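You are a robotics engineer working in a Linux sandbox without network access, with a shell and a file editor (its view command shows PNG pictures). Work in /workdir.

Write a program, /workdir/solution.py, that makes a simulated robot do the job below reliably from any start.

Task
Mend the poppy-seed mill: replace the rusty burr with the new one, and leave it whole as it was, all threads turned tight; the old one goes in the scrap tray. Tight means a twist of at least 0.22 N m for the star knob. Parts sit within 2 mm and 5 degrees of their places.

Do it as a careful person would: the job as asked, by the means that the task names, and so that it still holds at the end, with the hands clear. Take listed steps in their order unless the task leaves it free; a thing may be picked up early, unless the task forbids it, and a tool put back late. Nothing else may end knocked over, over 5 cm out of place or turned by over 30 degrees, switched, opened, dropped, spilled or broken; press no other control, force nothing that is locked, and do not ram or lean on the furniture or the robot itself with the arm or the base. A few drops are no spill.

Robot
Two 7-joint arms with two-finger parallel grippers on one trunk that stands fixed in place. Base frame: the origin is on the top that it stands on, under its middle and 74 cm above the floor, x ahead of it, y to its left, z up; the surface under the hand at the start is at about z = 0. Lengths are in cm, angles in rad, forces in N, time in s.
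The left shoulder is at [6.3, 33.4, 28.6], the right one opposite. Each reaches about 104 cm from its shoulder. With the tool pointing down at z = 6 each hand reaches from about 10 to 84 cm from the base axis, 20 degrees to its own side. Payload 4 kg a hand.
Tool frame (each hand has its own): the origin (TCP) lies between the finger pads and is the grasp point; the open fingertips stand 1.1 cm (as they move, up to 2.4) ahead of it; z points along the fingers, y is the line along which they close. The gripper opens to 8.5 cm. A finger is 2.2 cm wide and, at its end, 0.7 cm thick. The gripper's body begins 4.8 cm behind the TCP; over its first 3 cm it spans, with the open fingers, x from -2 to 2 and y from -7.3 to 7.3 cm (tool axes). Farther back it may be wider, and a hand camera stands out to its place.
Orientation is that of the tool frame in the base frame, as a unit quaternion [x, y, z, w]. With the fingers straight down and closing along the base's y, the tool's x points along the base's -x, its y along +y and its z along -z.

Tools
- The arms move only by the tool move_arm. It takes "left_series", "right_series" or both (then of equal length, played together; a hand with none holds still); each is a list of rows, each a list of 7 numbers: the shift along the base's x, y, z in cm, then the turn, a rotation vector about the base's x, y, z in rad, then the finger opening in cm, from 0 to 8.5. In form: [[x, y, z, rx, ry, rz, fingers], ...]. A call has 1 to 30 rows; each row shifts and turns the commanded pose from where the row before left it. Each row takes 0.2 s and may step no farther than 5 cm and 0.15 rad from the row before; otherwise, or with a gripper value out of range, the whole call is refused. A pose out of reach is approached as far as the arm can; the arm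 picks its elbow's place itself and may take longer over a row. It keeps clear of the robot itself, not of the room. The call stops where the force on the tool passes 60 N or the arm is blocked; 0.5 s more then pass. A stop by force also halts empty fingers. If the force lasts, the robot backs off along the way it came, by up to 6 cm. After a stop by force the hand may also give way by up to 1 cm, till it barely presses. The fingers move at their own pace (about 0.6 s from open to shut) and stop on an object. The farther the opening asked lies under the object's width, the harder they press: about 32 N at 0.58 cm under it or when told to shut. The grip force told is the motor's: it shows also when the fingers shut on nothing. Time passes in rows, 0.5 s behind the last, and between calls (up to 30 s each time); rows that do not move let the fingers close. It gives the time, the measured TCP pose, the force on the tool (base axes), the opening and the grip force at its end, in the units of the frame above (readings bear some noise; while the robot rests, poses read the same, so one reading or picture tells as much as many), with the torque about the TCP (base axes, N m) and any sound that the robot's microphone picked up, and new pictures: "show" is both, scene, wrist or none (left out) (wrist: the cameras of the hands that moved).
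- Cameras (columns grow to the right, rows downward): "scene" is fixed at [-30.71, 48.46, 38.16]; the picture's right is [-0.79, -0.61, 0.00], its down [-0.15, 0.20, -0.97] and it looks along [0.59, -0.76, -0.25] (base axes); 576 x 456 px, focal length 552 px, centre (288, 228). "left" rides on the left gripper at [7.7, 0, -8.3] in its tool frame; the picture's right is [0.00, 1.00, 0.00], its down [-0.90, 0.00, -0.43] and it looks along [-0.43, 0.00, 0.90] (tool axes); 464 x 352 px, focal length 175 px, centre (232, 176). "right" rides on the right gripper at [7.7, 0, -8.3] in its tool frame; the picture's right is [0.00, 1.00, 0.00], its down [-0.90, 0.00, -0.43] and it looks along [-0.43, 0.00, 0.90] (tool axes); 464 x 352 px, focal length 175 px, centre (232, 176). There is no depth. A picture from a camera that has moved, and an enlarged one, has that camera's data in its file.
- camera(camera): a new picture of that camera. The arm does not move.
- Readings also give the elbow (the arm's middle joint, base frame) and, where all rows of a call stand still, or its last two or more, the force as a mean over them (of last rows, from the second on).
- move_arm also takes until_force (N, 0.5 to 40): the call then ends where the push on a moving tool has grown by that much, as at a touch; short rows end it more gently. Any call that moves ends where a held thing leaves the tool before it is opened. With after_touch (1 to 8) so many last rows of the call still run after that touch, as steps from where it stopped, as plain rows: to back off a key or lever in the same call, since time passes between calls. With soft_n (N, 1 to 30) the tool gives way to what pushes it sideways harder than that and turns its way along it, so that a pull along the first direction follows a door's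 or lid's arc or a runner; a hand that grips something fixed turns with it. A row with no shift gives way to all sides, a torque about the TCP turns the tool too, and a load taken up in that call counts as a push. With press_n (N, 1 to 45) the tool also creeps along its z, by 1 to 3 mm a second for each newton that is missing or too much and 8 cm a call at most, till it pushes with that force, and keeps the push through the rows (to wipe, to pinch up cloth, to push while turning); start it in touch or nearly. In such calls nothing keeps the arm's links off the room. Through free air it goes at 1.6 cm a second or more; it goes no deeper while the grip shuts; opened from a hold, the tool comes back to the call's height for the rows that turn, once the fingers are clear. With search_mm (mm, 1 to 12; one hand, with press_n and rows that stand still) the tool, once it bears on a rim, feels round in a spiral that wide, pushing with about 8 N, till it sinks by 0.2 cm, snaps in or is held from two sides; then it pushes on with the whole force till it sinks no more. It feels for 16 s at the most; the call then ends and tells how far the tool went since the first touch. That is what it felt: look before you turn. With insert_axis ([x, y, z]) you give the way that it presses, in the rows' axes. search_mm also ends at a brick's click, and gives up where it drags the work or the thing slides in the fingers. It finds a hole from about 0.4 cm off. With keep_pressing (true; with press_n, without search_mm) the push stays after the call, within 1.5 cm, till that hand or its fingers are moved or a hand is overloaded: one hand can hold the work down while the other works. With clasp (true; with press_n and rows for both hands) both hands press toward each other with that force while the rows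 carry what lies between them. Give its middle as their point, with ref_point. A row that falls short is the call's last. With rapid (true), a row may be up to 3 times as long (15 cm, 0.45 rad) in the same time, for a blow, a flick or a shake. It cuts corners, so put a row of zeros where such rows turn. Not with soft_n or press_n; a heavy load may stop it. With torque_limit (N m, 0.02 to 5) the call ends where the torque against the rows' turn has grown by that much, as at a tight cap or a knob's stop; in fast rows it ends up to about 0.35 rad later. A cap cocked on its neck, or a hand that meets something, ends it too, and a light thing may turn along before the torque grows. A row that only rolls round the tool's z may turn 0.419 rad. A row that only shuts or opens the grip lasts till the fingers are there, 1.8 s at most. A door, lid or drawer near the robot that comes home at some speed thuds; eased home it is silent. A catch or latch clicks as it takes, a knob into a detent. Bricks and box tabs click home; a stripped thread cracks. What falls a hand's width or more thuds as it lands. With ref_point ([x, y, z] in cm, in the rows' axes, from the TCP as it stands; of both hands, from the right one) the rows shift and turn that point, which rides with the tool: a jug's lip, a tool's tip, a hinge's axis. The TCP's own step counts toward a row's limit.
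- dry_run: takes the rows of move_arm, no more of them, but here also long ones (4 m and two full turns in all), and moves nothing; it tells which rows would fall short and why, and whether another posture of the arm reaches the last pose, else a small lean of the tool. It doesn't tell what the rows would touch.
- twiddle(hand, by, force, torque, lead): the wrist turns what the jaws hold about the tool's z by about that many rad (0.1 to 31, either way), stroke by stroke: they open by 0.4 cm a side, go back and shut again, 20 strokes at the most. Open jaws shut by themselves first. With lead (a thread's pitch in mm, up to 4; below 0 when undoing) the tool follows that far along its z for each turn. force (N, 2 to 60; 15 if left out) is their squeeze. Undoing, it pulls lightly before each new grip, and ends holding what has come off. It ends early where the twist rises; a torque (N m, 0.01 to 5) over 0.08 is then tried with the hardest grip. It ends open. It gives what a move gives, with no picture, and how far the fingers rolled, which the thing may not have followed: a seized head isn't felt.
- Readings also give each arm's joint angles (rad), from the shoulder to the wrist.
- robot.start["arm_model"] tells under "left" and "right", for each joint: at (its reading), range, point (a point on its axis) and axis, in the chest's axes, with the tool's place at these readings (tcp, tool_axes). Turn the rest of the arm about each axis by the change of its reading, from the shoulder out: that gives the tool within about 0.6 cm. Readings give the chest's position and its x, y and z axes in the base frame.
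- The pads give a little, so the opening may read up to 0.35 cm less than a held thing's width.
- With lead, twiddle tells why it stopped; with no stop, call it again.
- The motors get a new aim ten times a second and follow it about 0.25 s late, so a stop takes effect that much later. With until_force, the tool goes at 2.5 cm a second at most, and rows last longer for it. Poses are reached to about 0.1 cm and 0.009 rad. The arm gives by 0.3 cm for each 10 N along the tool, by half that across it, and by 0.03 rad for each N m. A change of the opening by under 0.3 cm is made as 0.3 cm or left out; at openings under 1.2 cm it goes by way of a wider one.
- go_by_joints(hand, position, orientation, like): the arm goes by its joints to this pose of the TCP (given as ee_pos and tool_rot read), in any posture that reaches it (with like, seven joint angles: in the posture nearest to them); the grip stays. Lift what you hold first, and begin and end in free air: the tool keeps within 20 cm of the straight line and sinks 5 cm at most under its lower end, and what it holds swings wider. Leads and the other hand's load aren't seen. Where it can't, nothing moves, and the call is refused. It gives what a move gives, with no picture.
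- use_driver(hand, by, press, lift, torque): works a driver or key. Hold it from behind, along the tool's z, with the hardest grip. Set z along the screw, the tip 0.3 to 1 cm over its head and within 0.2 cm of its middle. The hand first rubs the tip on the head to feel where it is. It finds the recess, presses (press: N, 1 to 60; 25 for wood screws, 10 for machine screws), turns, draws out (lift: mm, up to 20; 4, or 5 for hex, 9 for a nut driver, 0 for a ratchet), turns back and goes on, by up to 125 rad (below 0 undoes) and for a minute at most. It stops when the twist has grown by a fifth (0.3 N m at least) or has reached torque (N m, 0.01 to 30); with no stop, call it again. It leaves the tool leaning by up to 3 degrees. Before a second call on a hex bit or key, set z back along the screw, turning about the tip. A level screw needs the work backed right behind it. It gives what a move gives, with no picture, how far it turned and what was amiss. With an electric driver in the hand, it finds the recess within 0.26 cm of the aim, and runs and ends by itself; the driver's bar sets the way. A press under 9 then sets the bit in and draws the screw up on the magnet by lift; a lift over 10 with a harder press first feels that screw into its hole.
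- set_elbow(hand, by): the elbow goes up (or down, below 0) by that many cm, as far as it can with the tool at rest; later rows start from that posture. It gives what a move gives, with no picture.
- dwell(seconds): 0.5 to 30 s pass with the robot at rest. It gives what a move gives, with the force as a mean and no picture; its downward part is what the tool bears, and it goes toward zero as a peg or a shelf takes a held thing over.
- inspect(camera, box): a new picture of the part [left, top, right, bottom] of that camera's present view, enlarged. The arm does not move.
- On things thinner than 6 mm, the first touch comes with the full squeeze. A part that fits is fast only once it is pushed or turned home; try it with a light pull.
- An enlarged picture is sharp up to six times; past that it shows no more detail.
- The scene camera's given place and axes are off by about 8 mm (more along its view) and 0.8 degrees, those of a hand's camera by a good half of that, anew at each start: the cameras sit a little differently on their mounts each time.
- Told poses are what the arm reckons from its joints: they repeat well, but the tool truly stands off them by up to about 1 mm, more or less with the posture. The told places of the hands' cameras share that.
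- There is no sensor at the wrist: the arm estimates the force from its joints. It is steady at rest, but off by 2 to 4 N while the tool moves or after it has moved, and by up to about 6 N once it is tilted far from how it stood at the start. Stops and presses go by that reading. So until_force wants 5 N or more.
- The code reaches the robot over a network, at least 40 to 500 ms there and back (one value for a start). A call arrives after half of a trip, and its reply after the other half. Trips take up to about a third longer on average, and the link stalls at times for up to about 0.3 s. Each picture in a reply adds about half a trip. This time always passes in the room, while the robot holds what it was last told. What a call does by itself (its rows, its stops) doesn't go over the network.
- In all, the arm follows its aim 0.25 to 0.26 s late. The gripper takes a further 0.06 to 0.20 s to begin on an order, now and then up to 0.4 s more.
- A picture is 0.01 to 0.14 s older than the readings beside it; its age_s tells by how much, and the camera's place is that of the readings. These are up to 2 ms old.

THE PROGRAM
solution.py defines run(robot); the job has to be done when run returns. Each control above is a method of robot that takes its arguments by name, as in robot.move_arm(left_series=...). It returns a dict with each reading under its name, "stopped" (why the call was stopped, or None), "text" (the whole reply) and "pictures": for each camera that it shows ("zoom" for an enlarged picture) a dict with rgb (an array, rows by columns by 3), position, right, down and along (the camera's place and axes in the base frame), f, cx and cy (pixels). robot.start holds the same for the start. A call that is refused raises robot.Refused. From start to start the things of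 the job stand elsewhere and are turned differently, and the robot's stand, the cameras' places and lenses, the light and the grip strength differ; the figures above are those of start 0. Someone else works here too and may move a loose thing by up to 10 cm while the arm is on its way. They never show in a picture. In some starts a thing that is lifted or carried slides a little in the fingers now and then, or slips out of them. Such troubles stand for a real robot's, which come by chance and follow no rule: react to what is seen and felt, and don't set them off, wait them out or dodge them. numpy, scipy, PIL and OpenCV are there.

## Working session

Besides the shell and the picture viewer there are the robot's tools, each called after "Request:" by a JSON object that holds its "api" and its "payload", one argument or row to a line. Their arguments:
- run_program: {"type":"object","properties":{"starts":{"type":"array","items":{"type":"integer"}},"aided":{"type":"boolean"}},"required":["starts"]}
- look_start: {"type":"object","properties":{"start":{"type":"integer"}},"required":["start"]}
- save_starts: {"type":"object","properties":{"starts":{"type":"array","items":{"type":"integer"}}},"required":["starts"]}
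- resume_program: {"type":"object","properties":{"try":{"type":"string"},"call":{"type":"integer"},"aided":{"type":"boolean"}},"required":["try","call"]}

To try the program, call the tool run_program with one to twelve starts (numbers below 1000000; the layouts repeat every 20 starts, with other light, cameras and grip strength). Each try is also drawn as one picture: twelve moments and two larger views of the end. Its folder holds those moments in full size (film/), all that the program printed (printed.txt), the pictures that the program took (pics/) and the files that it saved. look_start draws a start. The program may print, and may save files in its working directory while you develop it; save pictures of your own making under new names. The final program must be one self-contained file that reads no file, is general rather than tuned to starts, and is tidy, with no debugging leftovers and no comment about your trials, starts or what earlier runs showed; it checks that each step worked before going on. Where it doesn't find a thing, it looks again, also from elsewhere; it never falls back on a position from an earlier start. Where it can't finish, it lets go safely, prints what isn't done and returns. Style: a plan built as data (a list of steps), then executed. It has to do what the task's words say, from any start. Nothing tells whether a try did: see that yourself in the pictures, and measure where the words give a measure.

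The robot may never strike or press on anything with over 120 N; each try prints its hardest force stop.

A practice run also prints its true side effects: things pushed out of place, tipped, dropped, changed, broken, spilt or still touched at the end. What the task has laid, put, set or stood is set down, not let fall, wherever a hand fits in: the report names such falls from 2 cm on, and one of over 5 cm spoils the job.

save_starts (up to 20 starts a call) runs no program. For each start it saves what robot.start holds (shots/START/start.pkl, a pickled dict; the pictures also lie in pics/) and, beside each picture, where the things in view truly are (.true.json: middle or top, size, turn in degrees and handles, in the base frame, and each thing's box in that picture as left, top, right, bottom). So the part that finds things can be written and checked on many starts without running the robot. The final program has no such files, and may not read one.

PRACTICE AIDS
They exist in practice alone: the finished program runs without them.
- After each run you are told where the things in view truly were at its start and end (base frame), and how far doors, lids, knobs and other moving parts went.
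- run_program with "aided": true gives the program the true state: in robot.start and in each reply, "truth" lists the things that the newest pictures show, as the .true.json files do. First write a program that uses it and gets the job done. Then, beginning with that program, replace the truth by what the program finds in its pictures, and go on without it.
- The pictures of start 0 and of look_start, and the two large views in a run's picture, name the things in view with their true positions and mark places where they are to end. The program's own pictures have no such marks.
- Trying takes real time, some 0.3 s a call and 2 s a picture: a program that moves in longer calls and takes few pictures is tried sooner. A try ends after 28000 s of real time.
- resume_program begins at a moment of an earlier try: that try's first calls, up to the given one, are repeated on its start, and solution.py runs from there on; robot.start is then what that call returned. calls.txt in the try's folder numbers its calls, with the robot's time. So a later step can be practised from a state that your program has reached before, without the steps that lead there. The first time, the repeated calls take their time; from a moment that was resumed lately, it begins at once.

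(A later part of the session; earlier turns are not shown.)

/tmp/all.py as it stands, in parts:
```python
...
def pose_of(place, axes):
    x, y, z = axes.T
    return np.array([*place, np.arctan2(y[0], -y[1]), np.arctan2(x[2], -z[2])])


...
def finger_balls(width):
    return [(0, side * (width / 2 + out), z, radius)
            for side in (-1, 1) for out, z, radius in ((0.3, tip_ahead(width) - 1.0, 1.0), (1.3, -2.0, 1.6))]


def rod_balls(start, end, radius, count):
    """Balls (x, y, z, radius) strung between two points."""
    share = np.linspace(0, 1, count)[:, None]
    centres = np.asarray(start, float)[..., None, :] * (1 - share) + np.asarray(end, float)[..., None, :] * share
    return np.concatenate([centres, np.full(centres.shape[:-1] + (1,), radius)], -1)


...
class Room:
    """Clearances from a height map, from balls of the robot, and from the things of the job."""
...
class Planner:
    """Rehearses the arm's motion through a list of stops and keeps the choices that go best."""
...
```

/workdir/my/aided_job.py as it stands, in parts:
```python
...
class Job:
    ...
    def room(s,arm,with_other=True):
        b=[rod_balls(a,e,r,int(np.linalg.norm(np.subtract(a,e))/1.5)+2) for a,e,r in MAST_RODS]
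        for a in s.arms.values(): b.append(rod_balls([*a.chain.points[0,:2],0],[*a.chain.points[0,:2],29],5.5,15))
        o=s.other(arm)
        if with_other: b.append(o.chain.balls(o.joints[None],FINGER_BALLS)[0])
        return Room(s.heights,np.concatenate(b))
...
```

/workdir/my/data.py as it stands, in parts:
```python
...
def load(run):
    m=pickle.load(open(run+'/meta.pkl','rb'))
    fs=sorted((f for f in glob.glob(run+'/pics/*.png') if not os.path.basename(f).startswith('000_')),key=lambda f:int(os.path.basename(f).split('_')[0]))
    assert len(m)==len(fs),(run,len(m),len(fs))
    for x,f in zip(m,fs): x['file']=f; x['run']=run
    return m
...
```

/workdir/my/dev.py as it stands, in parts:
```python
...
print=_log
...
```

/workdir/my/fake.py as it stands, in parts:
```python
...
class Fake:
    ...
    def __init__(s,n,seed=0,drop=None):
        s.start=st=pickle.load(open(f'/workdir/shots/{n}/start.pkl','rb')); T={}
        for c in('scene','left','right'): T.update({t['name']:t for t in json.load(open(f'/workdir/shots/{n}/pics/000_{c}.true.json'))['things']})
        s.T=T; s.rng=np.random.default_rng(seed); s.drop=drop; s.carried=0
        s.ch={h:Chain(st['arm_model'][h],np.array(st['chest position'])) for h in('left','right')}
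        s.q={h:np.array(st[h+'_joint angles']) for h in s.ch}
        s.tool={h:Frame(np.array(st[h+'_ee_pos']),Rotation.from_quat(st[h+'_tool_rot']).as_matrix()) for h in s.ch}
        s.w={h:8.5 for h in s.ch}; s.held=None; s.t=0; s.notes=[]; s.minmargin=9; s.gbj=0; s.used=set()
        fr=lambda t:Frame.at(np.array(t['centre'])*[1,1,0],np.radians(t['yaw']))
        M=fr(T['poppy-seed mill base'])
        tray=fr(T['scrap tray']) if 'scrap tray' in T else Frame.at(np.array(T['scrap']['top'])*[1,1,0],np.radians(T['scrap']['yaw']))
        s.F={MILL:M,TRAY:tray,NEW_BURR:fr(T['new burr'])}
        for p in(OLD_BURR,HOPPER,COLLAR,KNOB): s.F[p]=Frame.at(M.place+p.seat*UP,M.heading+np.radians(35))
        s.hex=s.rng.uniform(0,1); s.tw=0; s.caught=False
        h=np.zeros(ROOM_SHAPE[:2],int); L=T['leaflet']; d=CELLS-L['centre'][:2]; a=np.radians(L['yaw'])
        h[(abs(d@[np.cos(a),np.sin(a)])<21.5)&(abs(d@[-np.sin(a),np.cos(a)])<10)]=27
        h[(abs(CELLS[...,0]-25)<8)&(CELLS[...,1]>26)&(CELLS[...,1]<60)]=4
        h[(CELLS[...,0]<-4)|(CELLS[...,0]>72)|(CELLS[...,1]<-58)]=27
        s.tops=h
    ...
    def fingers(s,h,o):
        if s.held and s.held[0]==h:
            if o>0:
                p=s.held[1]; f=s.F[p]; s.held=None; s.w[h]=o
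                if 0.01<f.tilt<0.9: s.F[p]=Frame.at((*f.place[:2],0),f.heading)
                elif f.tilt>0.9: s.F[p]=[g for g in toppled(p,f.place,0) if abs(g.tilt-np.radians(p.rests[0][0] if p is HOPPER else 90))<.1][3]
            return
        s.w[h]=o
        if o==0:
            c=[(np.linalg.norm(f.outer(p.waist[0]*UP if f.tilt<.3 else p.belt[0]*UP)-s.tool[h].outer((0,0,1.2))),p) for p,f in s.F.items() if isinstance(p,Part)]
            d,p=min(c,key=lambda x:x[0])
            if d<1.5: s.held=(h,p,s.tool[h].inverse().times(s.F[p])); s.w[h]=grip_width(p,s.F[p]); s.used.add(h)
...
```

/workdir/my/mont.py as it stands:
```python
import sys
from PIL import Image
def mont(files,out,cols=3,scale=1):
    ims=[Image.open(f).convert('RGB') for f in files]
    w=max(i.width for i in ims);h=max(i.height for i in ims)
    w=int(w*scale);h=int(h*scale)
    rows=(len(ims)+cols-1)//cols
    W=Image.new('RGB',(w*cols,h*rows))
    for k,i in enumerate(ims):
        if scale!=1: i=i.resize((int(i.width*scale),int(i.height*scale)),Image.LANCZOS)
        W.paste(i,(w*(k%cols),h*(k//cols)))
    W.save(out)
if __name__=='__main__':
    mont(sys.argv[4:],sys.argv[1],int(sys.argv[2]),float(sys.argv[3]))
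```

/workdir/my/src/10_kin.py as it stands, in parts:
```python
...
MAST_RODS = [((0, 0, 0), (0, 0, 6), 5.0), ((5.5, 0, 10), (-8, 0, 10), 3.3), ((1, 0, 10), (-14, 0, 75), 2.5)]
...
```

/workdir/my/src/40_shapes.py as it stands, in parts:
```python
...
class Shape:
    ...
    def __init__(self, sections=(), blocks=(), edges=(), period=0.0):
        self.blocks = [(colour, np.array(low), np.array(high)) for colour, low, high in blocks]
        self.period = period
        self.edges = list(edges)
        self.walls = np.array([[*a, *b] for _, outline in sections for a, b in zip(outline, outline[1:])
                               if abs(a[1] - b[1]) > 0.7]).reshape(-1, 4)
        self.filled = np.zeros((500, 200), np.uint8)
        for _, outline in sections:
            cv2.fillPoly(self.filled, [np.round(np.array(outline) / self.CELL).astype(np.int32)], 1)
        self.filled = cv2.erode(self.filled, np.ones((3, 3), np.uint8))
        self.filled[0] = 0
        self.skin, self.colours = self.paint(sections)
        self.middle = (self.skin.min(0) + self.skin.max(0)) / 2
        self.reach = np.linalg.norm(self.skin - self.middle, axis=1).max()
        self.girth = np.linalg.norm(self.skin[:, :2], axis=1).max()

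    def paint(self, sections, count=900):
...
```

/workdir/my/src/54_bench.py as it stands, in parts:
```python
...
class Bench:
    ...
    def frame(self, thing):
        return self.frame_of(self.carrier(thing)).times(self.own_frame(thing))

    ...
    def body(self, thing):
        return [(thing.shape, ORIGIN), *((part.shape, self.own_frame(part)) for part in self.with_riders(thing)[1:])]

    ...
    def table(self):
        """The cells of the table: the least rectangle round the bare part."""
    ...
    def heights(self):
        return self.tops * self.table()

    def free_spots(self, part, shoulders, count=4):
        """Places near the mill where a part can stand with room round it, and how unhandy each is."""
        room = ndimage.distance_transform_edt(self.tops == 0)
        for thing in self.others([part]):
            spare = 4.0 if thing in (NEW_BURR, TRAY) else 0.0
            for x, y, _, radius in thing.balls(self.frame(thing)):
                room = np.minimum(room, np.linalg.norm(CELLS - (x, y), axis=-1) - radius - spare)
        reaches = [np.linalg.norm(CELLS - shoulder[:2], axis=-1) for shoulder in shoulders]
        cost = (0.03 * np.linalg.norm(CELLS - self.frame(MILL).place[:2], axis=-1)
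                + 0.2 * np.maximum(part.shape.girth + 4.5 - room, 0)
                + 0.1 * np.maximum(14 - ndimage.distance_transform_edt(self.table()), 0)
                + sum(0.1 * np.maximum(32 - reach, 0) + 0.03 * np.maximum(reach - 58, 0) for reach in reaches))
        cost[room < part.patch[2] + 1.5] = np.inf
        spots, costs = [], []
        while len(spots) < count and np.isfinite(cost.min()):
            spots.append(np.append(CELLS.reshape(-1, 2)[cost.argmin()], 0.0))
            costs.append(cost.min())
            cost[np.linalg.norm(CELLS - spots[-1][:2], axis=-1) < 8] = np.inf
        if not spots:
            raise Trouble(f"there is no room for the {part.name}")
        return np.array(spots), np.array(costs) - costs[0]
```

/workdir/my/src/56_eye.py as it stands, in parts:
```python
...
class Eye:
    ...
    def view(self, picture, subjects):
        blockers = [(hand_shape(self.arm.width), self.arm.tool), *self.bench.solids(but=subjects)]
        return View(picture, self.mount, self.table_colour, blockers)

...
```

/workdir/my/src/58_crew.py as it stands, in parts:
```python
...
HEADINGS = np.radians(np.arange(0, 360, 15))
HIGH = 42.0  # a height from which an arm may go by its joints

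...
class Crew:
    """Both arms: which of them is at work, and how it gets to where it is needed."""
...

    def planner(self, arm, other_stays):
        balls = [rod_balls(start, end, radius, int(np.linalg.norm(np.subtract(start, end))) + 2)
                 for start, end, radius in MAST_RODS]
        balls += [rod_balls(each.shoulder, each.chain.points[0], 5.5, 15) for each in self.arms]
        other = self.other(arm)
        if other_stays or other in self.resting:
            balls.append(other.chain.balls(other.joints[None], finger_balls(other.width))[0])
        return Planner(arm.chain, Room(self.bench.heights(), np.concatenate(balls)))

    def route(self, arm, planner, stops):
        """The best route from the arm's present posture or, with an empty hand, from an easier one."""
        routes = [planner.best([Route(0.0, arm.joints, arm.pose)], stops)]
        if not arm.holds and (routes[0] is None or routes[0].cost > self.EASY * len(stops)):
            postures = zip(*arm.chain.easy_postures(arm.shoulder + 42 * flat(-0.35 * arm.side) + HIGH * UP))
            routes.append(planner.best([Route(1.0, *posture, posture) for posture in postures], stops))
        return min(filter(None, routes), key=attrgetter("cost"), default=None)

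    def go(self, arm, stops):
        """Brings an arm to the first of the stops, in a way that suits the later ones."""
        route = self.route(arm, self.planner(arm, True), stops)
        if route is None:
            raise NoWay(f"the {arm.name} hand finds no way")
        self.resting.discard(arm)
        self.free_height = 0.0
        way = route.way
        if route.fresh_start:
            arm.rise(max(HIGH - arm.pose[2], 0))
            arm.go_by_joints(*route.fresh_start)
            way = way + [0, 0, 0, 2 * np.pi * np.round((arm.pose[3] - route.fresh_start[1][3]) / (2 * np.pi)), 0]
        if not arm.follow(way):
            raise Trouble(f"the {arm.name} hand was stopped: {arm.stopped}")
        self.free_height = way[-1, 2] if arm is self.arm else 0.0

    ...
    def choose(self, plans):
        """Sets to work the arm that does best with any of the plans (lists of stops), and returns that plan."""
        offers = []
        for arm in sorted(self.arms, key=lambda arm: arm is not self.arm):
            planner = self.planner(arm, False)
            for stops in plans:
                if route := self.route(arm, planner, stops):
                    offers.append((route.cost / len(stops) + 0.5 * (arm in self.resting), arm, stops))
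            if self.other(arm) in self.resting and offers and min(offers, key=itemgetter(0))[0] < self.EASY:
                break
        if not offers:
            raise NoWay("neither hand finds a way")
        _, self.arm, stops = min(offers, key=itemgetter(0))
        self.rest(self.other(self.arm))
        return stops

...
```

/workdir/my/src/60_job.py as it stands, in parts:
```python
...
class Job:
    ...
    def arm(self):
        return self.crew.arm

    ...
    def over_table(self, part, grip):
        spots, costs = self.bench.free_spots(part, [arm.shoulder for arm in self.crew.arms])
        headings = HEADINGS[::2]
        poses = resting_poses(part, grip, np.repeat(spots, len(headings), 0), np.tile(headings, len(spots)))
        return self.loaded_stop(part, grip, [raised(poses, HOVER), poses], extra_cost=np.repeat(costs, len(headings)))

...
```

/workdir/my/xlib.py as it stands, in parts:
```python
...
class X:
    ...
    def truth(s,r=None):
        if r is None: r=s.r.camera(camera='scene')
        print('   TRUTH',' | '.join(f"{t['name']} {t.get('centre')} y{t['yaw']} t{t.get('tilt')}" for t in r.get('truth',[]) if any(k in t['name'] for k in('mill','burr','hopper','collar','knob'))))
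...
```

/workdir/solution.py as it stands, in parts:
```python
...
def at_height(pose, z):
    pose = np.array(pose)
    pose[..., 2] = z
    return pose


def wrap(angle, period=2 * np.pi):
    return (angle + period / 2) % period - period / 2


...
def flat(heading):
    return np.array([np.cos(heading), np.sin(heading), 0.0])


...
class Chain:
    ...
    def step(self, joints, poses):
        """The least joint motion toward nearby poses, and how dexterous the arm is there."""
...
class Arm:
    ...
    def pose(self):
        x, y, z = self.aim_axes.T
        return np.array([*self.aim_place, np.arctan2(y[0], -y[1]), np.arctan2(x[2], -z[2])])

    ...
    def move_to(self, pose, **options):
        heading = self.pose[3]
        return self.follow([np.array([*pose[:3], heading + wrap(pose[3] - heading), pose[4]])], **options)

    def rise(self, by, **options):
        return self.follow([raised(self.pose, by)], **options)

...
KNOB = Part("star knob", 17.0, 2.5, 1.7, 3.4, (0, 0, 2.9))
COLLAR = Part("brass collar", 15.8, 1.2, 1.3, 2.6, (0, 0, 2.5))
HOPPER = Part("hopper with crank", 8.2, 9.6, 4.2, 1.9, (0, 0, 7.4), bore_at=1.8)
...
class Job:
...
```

```bash
cd /workdir; export OMP_NUM_THREADS=1 OPENBLAS_NUM_THREADS=1; sed -i "s/L=T\['leaflet'\];/L=T.get('leaflet',dict(centre=[60,-35,0],yaw=90));/" my/fake.py; (python3 my/fake.py 12 13 14 15 > /tmp/f1.txt 2>&1 &  python3 my/fake.py 16 17 18 19 > /tmp/f2.txt 2>&1; wait); cat /tmp/f1.txt /tmp/f2.txt | cut -c1-300; python3 - <<'E'
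import json
for n in range(20):
    T={}
    for c in('scene','left','right'): T.update({t['name']:t for t in json.load(open(f'/workdir/shots/{n}/pics/000_{c}.true.json'))['things']})
    print(n,[(k[:5],T[k]['centre'][:2],T[k]['yaw']) for k in('poppy-seed mill base','new burr','scrap tray','leaflet') if k in T])
E
python3 my/mont.py my/a.png 3 1 shots/10/pics/000_scene.png shots/10/pics/000_left.png shots/10/pics/000_right.png
```

```text
12 sim 689 cpu 18 gbj 0 margin 0.22 ('right', 6, 687) [('cal', 'r', 4)] ['The mill is mended.']
13 sim 240 cpu 31 gbj 0 margin 0.16 ('left', 6, 1) [('cal', 'l', 4)] ['set the brass collar aside: neither hand finds a way', 'set the brass collar aside: neither hand finds a way', 'set the brass collar aside: neither hand finds a way', 'set the brass collar aside: neither hand finds a way', 'set t
14 sim 707 cpu 17 gbj 0 margin 0.21 ('left', 6, 355) [('cal', 'l', 4)] ['The mill is mended.']
15 sim 706 cpu 17 gbj 1 margin 0.1 ('left', 6, 695) [('cal', 'l', 4)] ['The mill is mended.']
16 sim 703 cpu 18 gbj 1 margin 0.12 ('left', 7, 344) [('cal', 'l', 4)] ['The mill is mended.']
17 sim 241 cpu 29 gbj 0 margin 0.18 ('left', 6, 1) [('cal', 'l', 4)] ['set the brass collar aside: neither hand finds a way', 'set the brass collar aside: neither hand finds a way', 'set the brass collar aside: neither hand finds a way', 'set the brass collar aside: neither hand finds a way', 'set t
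18 sim 717 cpu 18 gbj 1 margin 0.0 ('left', 6, 342) [('cal', 'l', 4)] ['The mill is mended.']
19 sim 234 cpu 30 gbj 0 margin 0.26 ('right', 6, 6) [('cal', 'l', 4)] ['set the brass collar aside: neither hand finds a way', 'set the brass collar aside: neither hand finds a way', 'set the brass collar aside: neither hand finds a way', 'set the brass collar aside: neither hand finds a way', 'set 
0 [('poppy', [32.5, -15.8], -94.0), ('new b', [17.4, -24.9], -127.0), ('leafl', [58.1, -31.1], -84.0)]
1 [('poppy', [27.3, -9.5], -125.0), ('new b', [11.3, -15.8], 104.0), ('scrap', [31.8, 12.4], -52.0), ('leafl', [52.7, -38.6], -84.0)]
2 [('poppy', [16.4, -9.9], -75.0), ('new b', [36.6, -8.4], 106.0), ('scrap', [29.6, 14.0], -115.0), ('leafl', [55.4, -21.2], -90.0)]
3 [('poppy', [37.0, 3.4], -77.0), ('new b', [20.8, -23.7], -132.0), ('leafl', [63.2, -22.2], -94.0)]
4 [('poppy', [31.8, -5.7], -93.0), ('new b', [28.9, -20.2], -7.0), ('leafl', [60.3, -33.1], -103.0)]
5 [('poppy', [39.0, 9.7], -113.0), ('new b', [11.7, 2.9], -82.0), ('leafl', [53.0, -33.0], -105.0)]
6 [('poppy', [20.7, -1.2], -86.0), ('new b', [29.6, -17.1], -82.0), ('leafl', [52.0, -27.0], -102.0)]
7 [('poppy', [31.7, -2.3], -77.0), ('new b', [29.5, -20.5], 101.0), ('leafl', [59.9, -28.0], -94.0)]
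8 [('poppy', [32.9, -3.7], -85.0), ('new b', [17.5, -10.8], -84.0), ('leafl', [55.7, -10.7], -93.0)]
9 [('poppy', [20.2, -9.3], -72.0), ('new b', [36.0, -22.5], -21.0), ('scrap', [21.8, 12.2], -69.0), ('leafl', [55.6, -21.8], -83.0)]
10 [('poppy', [20.9, -5.5], -57.0), ('new b', [29.2, -28.3], -173.0), ('scrap', [23.9, 13.4], -90.0), ('leafl', [46.7, -16.4], -90.0)]
11 [('poppy', [17.0, 5.6], -107.0), ('new b', [34.1, 9.9], 158.0), ('leafl', [56.6, -20.4], -101.0)]
12 [('poppy', [20.2, 3.8], 97.0), ('new b', [0.3, -14.2], 123.0)]
13 [('poppy', [13.9, -12.3], -103.0), ('new b', [30.0, -12.1], 90.0), ('leafl', [51.9, -28.7], -84.0)]
14 [('poppy', [25.5, 1.0], -92.0), ('new b', [26.8, -16.5], 82.0), ('scrap', [32.4, 17.5], -88.0), ('leafl', [59.6, -11.7], -91.0)]
15 [('poppy', [19.4, -5.6], -120.0), ('new b', [41.4, -5.9], -134.0), ('scrap', [23.2, 16.8], -93.0), ('leafl', [61.0, -24.2], -103.0)]
16 [('poppy', [32.4, -8.9], -67.0), ('new b', [18.9, -27.6], 171.0), ('scrap', [22.4, 11.4], -74.0), ('leafl', [62.8, -23.9], -82.0)]
17 [('poppy', [26.9, -13.5], -107.0), ('new b', [31.8, -31.4], -63.0), ('leafl', [51.7, -25.8], -80.0)]
18 [('poppy', [23.6, -6.0], -102.0), ('new b', [7.8, -16.7], 138.0), ('scrap', [20.0, 14.0], -86.0), ('leafl', [47.0, -22.4], -89.0)]
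19 [('poppy', [22.4, -2.6], -105.0), ('new b', [32.8, -20.3], -18.0), ('scrap', [30.9, 14.8], -98.0), ('leafl', [56.8, -17.5], -84.0)]
```

View /workdir/my/a.png

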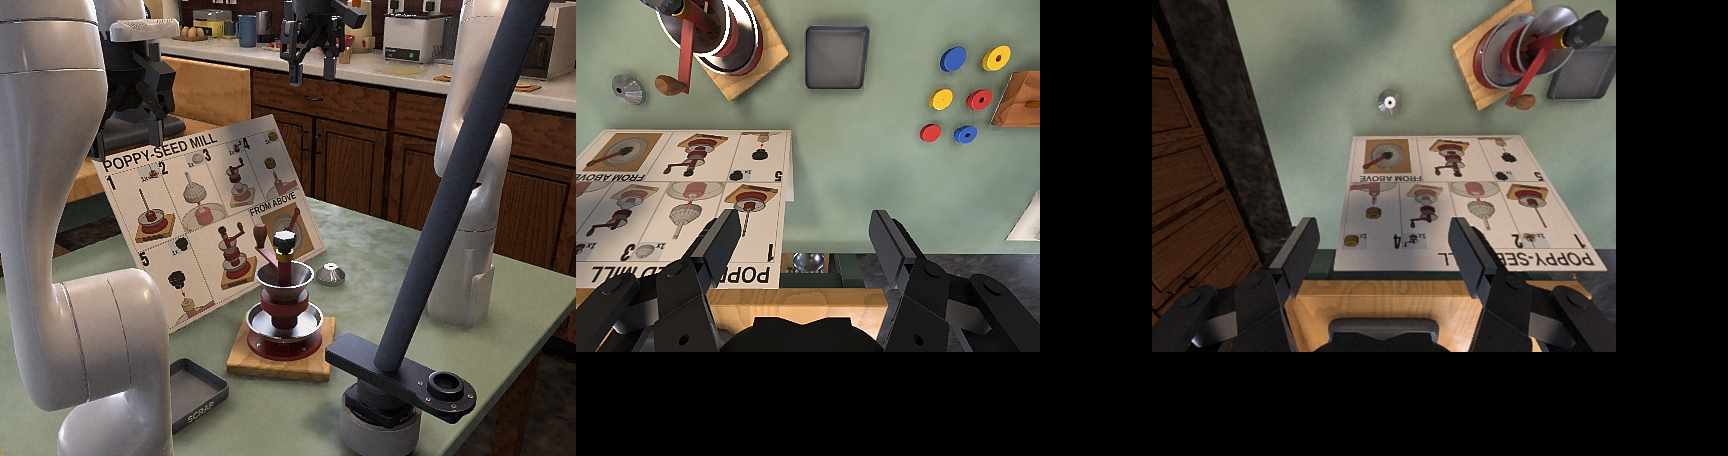

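```bash
cd /workdir/my/src; python3 - <<'E'
def sub(f,a,b,n=1):
    s=open(f).read(); assert a in s,(f,a); open(f,'w').write(s.replace(a,b,n))
sub('54_bench.py','''    def free_spots(self, part, shoulders, count=4):
        """Places near the mill where a part can stand with room round it, and how unhandy each is."""''','''    def free_spots(self, part, awkwardness, count=5):
        """Places near the mill where a part can stand with room round it, and how unhandy each is."""''')
sub('54_bench.py','''        reaches = [np.linalg.norm(CELLS - shoulder[:2], axis=-1) for shoulder in shoulders]
        cost = (0.03 *''','''        cost = (awkwardness + 0.03 *''')
sub('54_bench.py','''self.table()), 0)
                + sum(0.1 * np.maximum(32 - reach, 0) + 0.03 * np.maximum(reach - 58, 0) for reach in reaches))''','''self.table()), 0))''')
sub('58_crew.py','''    def planner(self, arm, other_stays):
        balls = [rod_balls(start, end, radius, int(np.linalg.norm(np.subtract(start, end))) + 2)
                 for start, end, radius in MAST_RODS]
        balls += [rod_balls(each.shoulder, each.chain.points[0], 5.5, 15) for each in self.arms]
        other = self.other(arm)
        if other_stays or other in self.resting:
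            balls.append(other.chain.balls(other.joints[None], finger_balls(other.width))[0])
        return Planner(arm.chain, Room(self.bench.heights(), np.concatenate(balls)))
''','''    def room(self, arms_in_the_way=()):
        balls = [rod_balls(start, end, radius, int(np.linalg.norm(np.subtract(start, end))) + 2)
                 for start, end, radius in MAST_RODS]
        balls += [rod_balls(arm.shoulder, arm.chain.points[0], 5.5, 15) for arm in self.arms]
        balls += [arm.chain.balls(arm.joints[None], finger_balls(arm.width))[0] for arm in arms_in_the_way]
        return Room(self.bench.heights(), np.concatenate(balls))

    def awkwardness(self):
        """For each cell of the table, how much speaks against working there."""
        reaches = [np.linalg.norm(CELLS - arm.shoulder[:2], axis=-1) for arm in self.arms]
        return (0.25 * np.maximum(13 - self.room().distance[:, :, 14], 0)
                + sum(0.1 * np.maximum(30 - reach, 0) + 0.03 * np.maximum(reach - 58, 0) for reach in reaches))
''')
sub('58_crew.py','self.route(arm, self.planner(arm, True), stops)','self.route(arm, Planner(arm.chain, self.room([self.other(arm)])), stops)')
sub('58_crew.py','planner = self.planner(arm, False)','planner = Planner(arm.chain, self.room(self.resting - {arm}))')
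sub('60_job.py','self.bench.free_spots(part, [arm.shoulder for arm in self.crew.arms])','self.bench.free_spots(part, self.crew.awkwardness())')
E
cd /workdir; sed -i "s/        h\[(CELLS\[...,0\]<-4)/        for c in ((0,0),(6.3,33.4),(6.3,-33.4)): h[np.linalg.norm(CELLS-c,axis=-1)<6]=10\n        h[(CELLS[...,0]<-4)/; s/s.held=None; s.w\[h\]=o$/s.held=None; s.w[h]=o; s.notes+=[(p.name[:6],*f.place[:2].round().astype(int).tolist())]*int(f.place[2]<.3 and f.tilt<.1)/" my/fake.py;  export OMP_NUM_THREADS=1 OPENBLAS_NUM_THREADS=1; (python3 my/fake.py 10 13 17 19 0 1 2 3 4 5 > /tmp/f1.txt 2>&1 &  python3 my/fake.py 6 7 8 9 11 12 14 15 16 18 > /tmp/f2.txt 2>&1; wait); cat /tmp/f1.txt /tmp/f2.txt | cut -c1-260
```

```text
10 sim 727 cpu 19 gbj 1 margin 0.2 ('left', 6, 723) [('cal', 'l', 4), ('star k', 40, 19), ('brass ', 40, 27), ('hopper', 46, 41)] ['The mill is mended.']
13 sim 717 cpu 20 gbj 0 margin 0.16 ('left', 6, 1) [('cal', 'l', 4), ('star k', 43, 6), ('brass ', 40, 13), ('hopper', 56, 15)] ['The mill is mended.']
17 sim 709 cpu 20 gbj 0 margin 0.09 ('left', 6, 704) [('cal', 'l', 4), ('star k', 42, 8), ('brass ', 39, 15), ('hopper', 54, 18)] ['The mill is mended.']
19 sim 710 cpu 20 gbj 1 margin -0.08 ('left', 6, 393) [('cal', 'l', 4), ('star k', 47, 17), ('brass ', 44, 25), ('hopper', 59, 27)] ['The mill is mended.']
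0 sim 703 cpu 20 gbj 0 margin 0.07 ('left', 6, 703) [('cal', 'l', 4), ('star k', 41, 2), ('brass ', 49, 3), ('hopper', 44, 18)] ['The mill is mended.']
1 sim 696 cpu 22 gbj 0 margin 0.29 ('left', 6, 692) [('cal', 'l', 4), ('star k', 41, -2), ('brass ', 49, -4), ('hopper', 57, 9)] ['The mill is mended.']
2 sim 710 cpu 22 gbj 1 margin -0.01 ('left', 6, 396) [('cal', 'l', 4), ('star k', 27, -2), ('brass ', 32, -20), ('hopper', 55, 14)] ['The mill is mended.']
3 sim 682 cpu 21 gbj 0 margin 0.3 ('left', 6, 6) [('cal', 'l', 4), ('star k', 30, -11), ('brass ', 49, 12), ('hopper', 46, 27)] ['The mill is mended.']
4 sim 690 cpu 20 gbj 0 margin 0.21 ('left', 6, 686) [('cal', 'l', 4), ('star k', 42, 7), ('brass ', 46, -1), ('hopper', 58, 9)] ['The mill is mended.']
5 sim 703 cpu 20 gbj 0 margin 0.05 ('right', 6, 698) [('cal', 'r', 4), ('star k', 26, -2), ('brass ', 34, -11), ('hopper', 59, 2)] ['The mill is mended.']
6 sim 700 cpu 19 gbj 0 margin 0.19 ('left', 6, 696) [('cal', 'l', 4), ('star k', 32, 10), ('brass ', 39, 7), ('hopper', 45, 21)] ['The mill is mended.']
7 sim 697 cpu 20 gbj 0 margin 0.09 ('left', 6, 697) [('cal', 'l', 4), ('star k', 44, 6), ('brass ', 41, 13), ('hopper', 59, 11)] ['The mill is mended.']
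8 sim 715 cpu 20 gbj 1 margin -0.16 ('left', 6, 337) [('cal', 'l', 4), ('star k', 33, 10), ('brass ', 33, 18), ('hopper', 47, 25)] ['The mill is mended.']
9 sim 708 cpu 20 gbj 0 margin 0.17 ('right', 6, 5) [('cal', 'l', 4), ('star k', 39, 11), ('brass ', 31, -1), ('hopper', 55, 14)] ['The mill is mended.']
11 sim 700 cpu 20 gbj 0 margin 0.11 ('right', 4, 299) [('cal', 'r', 4), ('star k', 33, -10), ('brass ', 37, -3), ('hopper', 31, -26)] ['The mill is mended.']
12 sim 755 cpu 23 gbj 2 margin -0.22 ('left', 6, 744) [('cal', 'r', 4), ('star k', 34, -4), ('brass ', 33, 12), ('hopper', 47, 5), ('cal', 'l', 4)] ['The mill is mended.']
14 sim 709 cpu 21 gbj 0 margin 0.05 ('left', 6, 704) [('cal', 'l', 4), ('star k', 36, -25), ('brass ', 37, -17), ('hopper', 56, 23)] ['The mill is mended.']
15 sim 705 cpu 21 gbj 1 margin 0.07 ('left', 6, 694) [('cal', 'l', 4), ('star k', 33, 3), ('brass ', 37, -18), ('hopper', 47, 14)] ['The mill is mended.']
16 sim 702 cpu 21 gbj 1 margin 0.13 ('left', 7, 343) [('cal', 'l', 4), ('star k', 39, 6), ('brass ', 46, 9), ('hopper', 46, 24)] ['The mill is mended.']
18 sim 711 cpu 21 gbj 1 margin -0.01 ('left', 6, 339) [('cal', 'l', 4), ('star k', 36, 12), ('brass ', 44, 13), ('hopper', 46, 28)] ['The mill is mended.']
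```

```bash
cd /workdir/my/src; python3 - <<'E'
def sub(f,a,b,n=1):
    s=open(f).read(); assert a in s,(f,a); open(f,'w').write(s.replace(a,b,n))
sub('54_bench.py','np.maximum(part.shape.girth + 4.5 - room, 0)','np.maximum(1.3 * part.patch[2] + 4 - room, 0)')
sub('40_shapes.py','''        self.girth = np.linalg.norm(self.skin[:, :2], axis=1).max()
''','')
sub('58_crew.py','HIGH = 42.0','HIGH = 40.0')
sub('58_crew.py','''            arm.rise(max(HIGH - arm.pose[2], 0))
''','''            arm.move_to(at_height(arm.pose, max(HIGH, arm.pose[2])) * (1, 1, 1, 1, 0))
''')
E
cd /workdir; cat > my/dev2.py <<'E'


# ================= dev wrapper
import pickle as _pk, builtins as _bi, time as _time, traceback as _tb
_LOG=open('log.txt','w'); _EV=[]; _S=[]; _R=[None]
def _log(*a): _bi.print(*a,file=_LOG,flush=True)
def print(*a): _log('>>>',*a); _EV.append(f"{_R[0].last['clock']:.0f}s "+' '.join(map(str,a)))
_TN={MILL:('poppy-seed mill base',17.8),NEW_BURR:('new burr',2.8),OLD_BURR:('rusty burr',2.8),HOPPER:('hopper with crank',9.6),COLLAR:('brass collar',1.2),KNOB:('star knob',2.5),TRAY:('scrap tray',2.2)}
_SN={t.shape:t.name for t in _TN}
class Logged:
    def __init__(s,r):
        s._r=r; s.start=r.start; s.Refused=r.Refused; s.truth={}; s.meta=[]; s.tag=''; s.n=0; s._t(r.start); s.last=r.start
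    def _t(s,rep):
        for t in rep.get('truth',[]) or []: s.truth[t['name']]=t
    def __getattr__(s,k):
        f=getattr(s._r,k)
        def g(**kw):
            try: rep=f(**kw)
            except s.Refused as e: _log('REFUSED',k,e); raise
            s._t(rep); s.n+=1
            if 'left_ee_pos' in rep: s.last=rep
            for name,p in rep.get('pictures',{}).items():
                p['index']=len(s.meta)
                s.meta.append(dict(tag=s.tag,n=s.n,cam=kw.get('camera'),truth={t['name']:t for t in rep.get('truth',[]) or []},known=dict(s.truth),c={a:b for a,b in p.items() if a!='rgb'},read={a:b for a,b in s.last.items() if a.startswith(('left','right'))}))
            if k not in('camera','inspect','dry_run'):
                h=kw.get('hand') or ('left' if 'left_series' in kw else 'right')
                o={a:(np.round(b,2).tolist() if a!='hand' and not isinstance(b,str) else b) for a,b in kw.items() if 'series' not in a and a not in('hand','orientation','like','insert_axis')}
                ex={a:b for a,b in rep.items() if not(a.startswith(('left','right','chest','stopped')) or a in('clock','text','truth','pictures'))}
                ps=pose_of(np.zeros(3),Rotation.from_quat(rep[h+'_tool_rot']).as_matrix())
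                _log(f"  #{s.n} {rep['clock']} {k[:4]} {h[0]} {o or ''} -> {rep[h+'_ee_pos']} h{np.degrees(ps[3]):.0f} l{np.degrees(ps[4]):.0f} F{rep[h+'_ft_force']} Tz{rep[h+'_ft_torque'][2]} w{rep[h+'_gripper_width']}/{rep[h+'_finger_force']:.0f} q{np.round(rep[h+'_joint angles'],1).tolist()} {(rep['stopped'] or '')[:110]} {ex or ''}")
            return rep
        return g
_view=Eye.view
def _v(self,picture,subjects):
    v=_view(self,picture,subjects); v.index=picture.get('index'); v.width=self.arm.width; return v
Eye.view=_v
_sight=Eye.sight
def _s(self,view,thing,guesses,shifts,leeway,carrier=None):
    t0=_time.process_time(); r=_sight(self,view,thing,guesses,shifts,leeway,carrier); name,ht=_TN[thing]
    t=_R[0].meta[view.index]['truth'].get(name); err=None; txt=''
    if t:
        y=np.radians(t['yaw']); c=np.array(t['centre'],float)
        if t.get('tilt',0)<15:
            err=r.frame.place-(c-[0,0,ht/2]-(2.62*flat(y) if thing is HOPPER else 0))
            txt=f"err {np.round(err,2).tolist()}"+(f" yaw {np.degrees(wrap(r.frame.heading-y,thing.shape.period)):.1f}" if thing.shape.period else '')
        else: txt=f"TRUE {t['centre']} tilt {t['tilt']} yaw {t['yaw']}"
    pl=lambda so:[(_SN.get(sh,'hand'),f.place,f.axes) for sh,f in so]
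    _S.append(dict(index=view.index,thing=thing.name,guesses=[(g.place,g.axes) for g in guesses],shifts=shifts,leeway=leeway,body=pl(self.bench.body(thing)),blockers=pl(view.blockers),width=view.width,mount=self.mount,colour=self.table_colour,cal=self.calibrated,
        carrier='hand' if carrier is self.arm else 'mill' if carrier else 'loose',merit=r.merit,frame=(r.frame.place,r.frame.axes),err=err,truth=t,step=_R[0].tag))
    _log(f"    S{len(_S)-1} p{view.index} {thing.name} {_S[-1]['carrier']} g{len(guesses)} merit {r.merit:.2f} at {np.round(r.frame.place,2).tolist()} tilt {np.degrees(r.frame.tilt):.1f} {txt} {_time.process_time()-t0:.1f}s")
    return r
Eye.sight=_s
_cal=Eye.calibrate
def _c(self,s): _cal(self,s); _log('CAL',self.arm.name,len(s),np.round(self.mount[:3],2),np.round(np.degrees(self.mount[3:]),2))
Eye.calibrate=_c
_route=Crew.route
def _r(self,arm,planner,stops):
    t0=_time.process_time(); r=_route(self,arm,planner,stops)
    _log('    route',arm.name[0],len(stops),r and (round(r.cost,2),np.round(r.way[-1],1).tolist(),'cruise',round(r.way[0,2]),bool(r.fresh_start)),f'{_time.process_time()-t0:.1f}s'); return r
Crew.route=_r
_co=Job.carry_out
def _carry(self,step):
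    _R[0].tag=step.words; _R[0].job=self; _log('=====',step.words); return _co(self,step)
Job.carry_out=_carry
_run=run
def run(robot):
    r=_R[0]=Logged(robot)
    try: _run(r)
    except Exception: print('CRASH',_tb.format_exc()[-900:])
    finally:
        _pk.dump(r.meta,open('meta.pkl','wb')); _pk.dump(_S,open('sights.pkl','wb')); np.save('tops.npy',r.job.bench.tops)
        _bi.print('\n'.join(e[:200] if 'CRASH' not in e else e for e in _EV[-14:]))
E
cat > my/build.sh <<'E'
#!/bin/bash
# build.sh [extra files...] : sources + extras -> solution.py
cd /workdir; cat my/src/*.py "$@" > solution.py; cp solution.py /tmp/sol_check.py; cd /tmp && python3 -c "import sol_check" && echo built
E
chmod +x my/build.sh; export OMP_NUM_THREADS=1 OPENBLAS_NUM_THREADS=1; (python3 my/fake.py 0:1 1:1 2:1 3:1 4:1 5:1 6:1 7:1 8:1 9:1 > /tmp/f1.txt 2>&1 &  python3 my/fake.py 10:1 11:1 12:1 13:1 14:1 15:1 16:1 17:1 18:1 19:1 > /tmp/f2.txt 2>&1; wait); cat /tmp/f1.txt /tmp/f2.txt | cut -c1-520
```

```text
0:1 sim 334 cpu 24 gbj 0 margin 0.32 ('left', 6, 1) [('cal', 'l', 4), ('star k', 41, 2), ('brass ', 49, 3), ('hopper', 41, 14), ('drop', 'rusty burr', [43.0, -8.0, -0.0], 133)] ['lay the rusty burr in the scrap tray: it slipped out of the fingers', 'lay the rusty burr in the scrap tray: neither hand finds a way', 'lay the rusty burr in the scrap tray: neither hand finds a way', 'lay the rusty burr in the scrap tray: neither hand finds a way', 'lay the rusty burr in the scrap tray: neither hand finds a way', 'lay th
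1:1 sim 419 cpu 21 gbj 0 margin 0.32 ('left', 6, 1) [('cal', 'l', 4), ('star k', 41, -2), ('brass ', 49, -4), ('hopper', 52, 7), ('drop', 'hopper', [38.0, -26.0, 0.0], 82)] ['put the hopper back: it slipped out of the fingers', 'put the hopper back: neither hand finds a way', 'put the hopper back: neither hand finds a way', 'put the hopper back: neither hand finds a way', 'put the hopper back: neither hand finds a way', 'put the hopper back: neither hand finds a way', 'Not done: put the hopper back; put the brass c
2:1 sim 822 cpu 25 gbj 2 margin -0.34 ('left', 4, 461) [('cal', 'l', 4), ('star k', 27, -2), ('brass ', 32, -20), ('hopper', 50, 14), ('drop', 'hopper', [33.0, 0.0, 0.0], 82), ('hopper', 32, -31), ('cal', 'r', 4)] ['put the hopper back: it slipped out of the fingers', 'The mill is mended.']
3:1 sim 715 cpu 24 gbj 0 margin 0.25 ('left', 4, 344) [('cal', 'l', 4), ('star k', 30, -11), ('brass ', 49, 12), ('hopper', 41, -13), ('drop', 'rusty burr', [24.0, 5.0, 0.0], 0)] ["lay the rusty burr in the scrap tray: the fingers didn't shut on the rusty burr", 'lay the rusty burr in the scrap tray: the rusty burr has moved', 'The mill is mended.']
4:1 sim 777 cpu 29 gbj 0 margin 0.21 ('left', 6, 773) [('cal', 'l', 4), ('star k', 42, 7), ('brass ', 46, -1), ('hopper', 55, 5), ('drop', 'new burr', [16.0, -13.0, 0.0], 133), ('new bu', 42, 16)] ['seat the new burr: it slipped out of the fingers', "seat the new burr: the new burr doesn't stand on the table", 'The mill is mended.']
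5:1 sim 462 cpu 26 gbj 0 margin 0.16 ('right', 6, 349) [('cal', 'r', 4), ('star k', 24, -3), ('brass ', 35, -10), ('hopper', 55, 3), ('drop', 'brass collar', [42.0, -7.0, -0.0], 90)] ['put the brass collar back: it slipped out of the fingers', 'put the brass collar back: neither hand finds a way', 'put the brass collar back: neither hand finds a way', 'put the brass collar back: neither hand finds a way', 'put the brass collar back: neither hand finds a way', 'put the brass collar back: neither hand finds a way', '
6:1 sim 756 cpu 26 gbj 0 margin 0.09 ('left', 6, 752) [('cal', 'l', 4), ('star k', 32, 10), ('brass ', 39, 7), ('hopper', 39, 19), ('drop', 'hopper', [46.0, 22.0, -0.0], 82), ('hopper', 39, 19)] ['put the hopper back: it slipped out of the fingers', 'The mill is mended.']
7:1 sim 785 cpu 24 gbj 1 margin 0.06 ('left', 6, 456) [('cal', 'l', 4), ('star k', 44, 6), ('brass ', 41, 13), ('hopper', 55, 9), ('drop', 'hopper', [17.0, -4.0, 0.0], 82), ('hopper', 36, -27), ('cal', 'r', 4)] ['put the hopper back: it slipped out of the fingers', 'The mill is mended.']
8:1 sim 252 cpu 16 gbj 0 margin 0.13 ('left', 6, 248) [('cal', 'l', 4), ('star k', 33, 10), ('drop', 'brass collar', [43.0, 4.0, -0.0], 90)] ['set the brass collar aside: it slipped out of the fingers', 'set the brass collar aside: neither hand finds a way', 'set the brass collar aside: neither hand finds a way', 'set the brass collar aside: neither hand finds a way', 'set the brass collar aside: neither hand finds a way', 'set the brass collar aside: neither hand finds a way', 'Not done: set the brass collar aside
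9:1 sim 372 cpu 23 gbj 0 margin 0.17 ('right', 6, 5) [('cal', 'l', 4), ('star k', 39, 11), ('brass ', 31, -1), ('hopper', 50, 14), ('drop', 'new burr', [43.0, -20.0, 0.0], 90)] ['seat the new burr: it slipped out of the fingers', 'seat the new burr: neither hand finds a way', 'seat the new burr: neither hand finds a way', 'seat the new burr: neither hand finds a way', 'seat the new burr: neither hand finds a way', 'seat the new burr: neither hand finds a way', 'Not done: seat the new burr; put the hopper back; put 
10:1 sim 334 cpu 24 gbj 0 margin 0.22 ('left', 6, 330) [('cal', 'l', 4), ('star k', 40, 19), ('brass ', 40, 27), ('hopper', 51, 27), ('drop', 'rusty burr', [31.0, 3.0, -0.0], 133)] ['lay the rusty burr in the scrap tray: it slipped out of the fingers', 'lay the rusty burr in the scrap tray: neither hand finds a way', 'lay the rusty burr in the scrap tray: neither hand finds a way', 'lay the rusty burr in the scrap tray: neither hand finds a way', 'lay the rusty burr in the scrap tray: neither hand finds a way', 'la
11:1 sim 765 cpu 23 gbj 0 margin 0.1 ('right', 7, 423) [('cal', 'r', 4), ('star k', 33, -10), ('brass ', 37, -2), ('hopper', 29, -3), ('drop', 'hopper', [23.0, -8.0, 0.0], 82)] ['put the hopper back: it slipped out of the fingers', 'The mill is mended.']
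12:1 sim 776 cpu 22 gbj 3 margin 0.1 ('left', 6, 765) [('cal', 'r', 4), ('star k', 34, -4), ('brass ', 31, 15), ('hopper', 39, 7), ('drop', 'rusty burr', [26.0, -9.0, 0.0], 133), ('cal', 'l', 4)] ['lay the rusty burr in the scrap tray: it slipped out of the fingers', 'The mill is mended.']
13:1 sim 740 cpu 23 gbj 0 margin 0.07 ('left', 6, 740) [('cal', 'l', 4), ('drop', 'star knob', [37.0, 1.0, 0.0], 90), ('star k', 40, 14), ('brass ', 42, 6), ('hopper', 53, 7)] ['unscrew the star knob and set it aside: it slipped out of the fingers', 'The mill is mended.']
14:1 sim 762 cpu 24 gbj 1 margin -0.1 ('left', 5, 450) [('cal', 'l', 4), ('star k', 36, -25), ('brass ', 37, -17), ('hopper', 52, 23), ('drop', 'new burr', [33.0, -11.0, 0.0], 90), ('new bu', 28, -22)] ['seat the new burr: it slipped out of the fingers', 'The mill is mended.']
15:1 sim 757 cpu 30 gbj 0 margin 0.09 ('left', 6, 752) [('cal', 'l', 4), ('star k', 33, 3), ('drop', 'brass collar', [44.0, -15.0, 0.0], 90), ('brass ', 38, 9), ('hopper', 32, -19)] ['set the brass collar aside: it slipped out of the fingers', "set the brass collar aside: the brass collar doesn't stand on the table", 'The mill is mended.']
16:1 sim 750 cpu 27 gbj 0 margin 0.07 ('right', 6, 750) [('cal', 'l', 4), ('star k', 40, 5), ('brass ', 38, 13), ('drop', 'hopper', [17.0, -10.0, 0.0], 82), ('hopper', 36, -33), ('cal', 'r', 4)] ["set the hopper aside: the fingers didn't shut on the hopper", 'set the hopper aside: the hopper has moved', 'The mill is mended.']
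17:1 sim 775 cpu 26 gbj 0 margin 0.12 ('left', 6, 770) [('cal', 'l', 4), ('star k', 42, 8), ('brass ', 39, 15), ('drop', 'hopper', [37.0, -1.0, 0.0], 82), ('hopper', 53, 11)] ['set the hopper aside: it slipped out of the fingers', "set the hopper aside: the hopper doesn't stand on the table", 'The mill is mended.']
18:1 sim 752 cpu 23 gbj 2 margin 0.11 ('left', 4, 339) [('cal', 'l', 4), ('star k', 36, 12), ('brass ', 44, 13), ('hopper', 41, 24), ('drop', 'rusty burr', [31.0, 20.0, 0.0], 133)] ['lay the rusty burr in the scrap tray: it slipped out of the fingers', 'The mill is mended.']
19:1 sim 796 cpu 22 gbj 3 margin -0.01 ('right', 6, 397) [('cal', 'l', 4), ('star k', 47, 17), ('brass ', 44, 25), ('hopper', 59, 18), ('drop', 'rusty burr', [16.0, 13.0, 0.0], 133), ('cal', 'r', 4)] ['lay the rusty burr in the scrap tray: it slipped out of the fingers', 'The mill is mended.']
```

```bash
cd /workdir; my/build.sh my/dev2.py
```

```text
built
```

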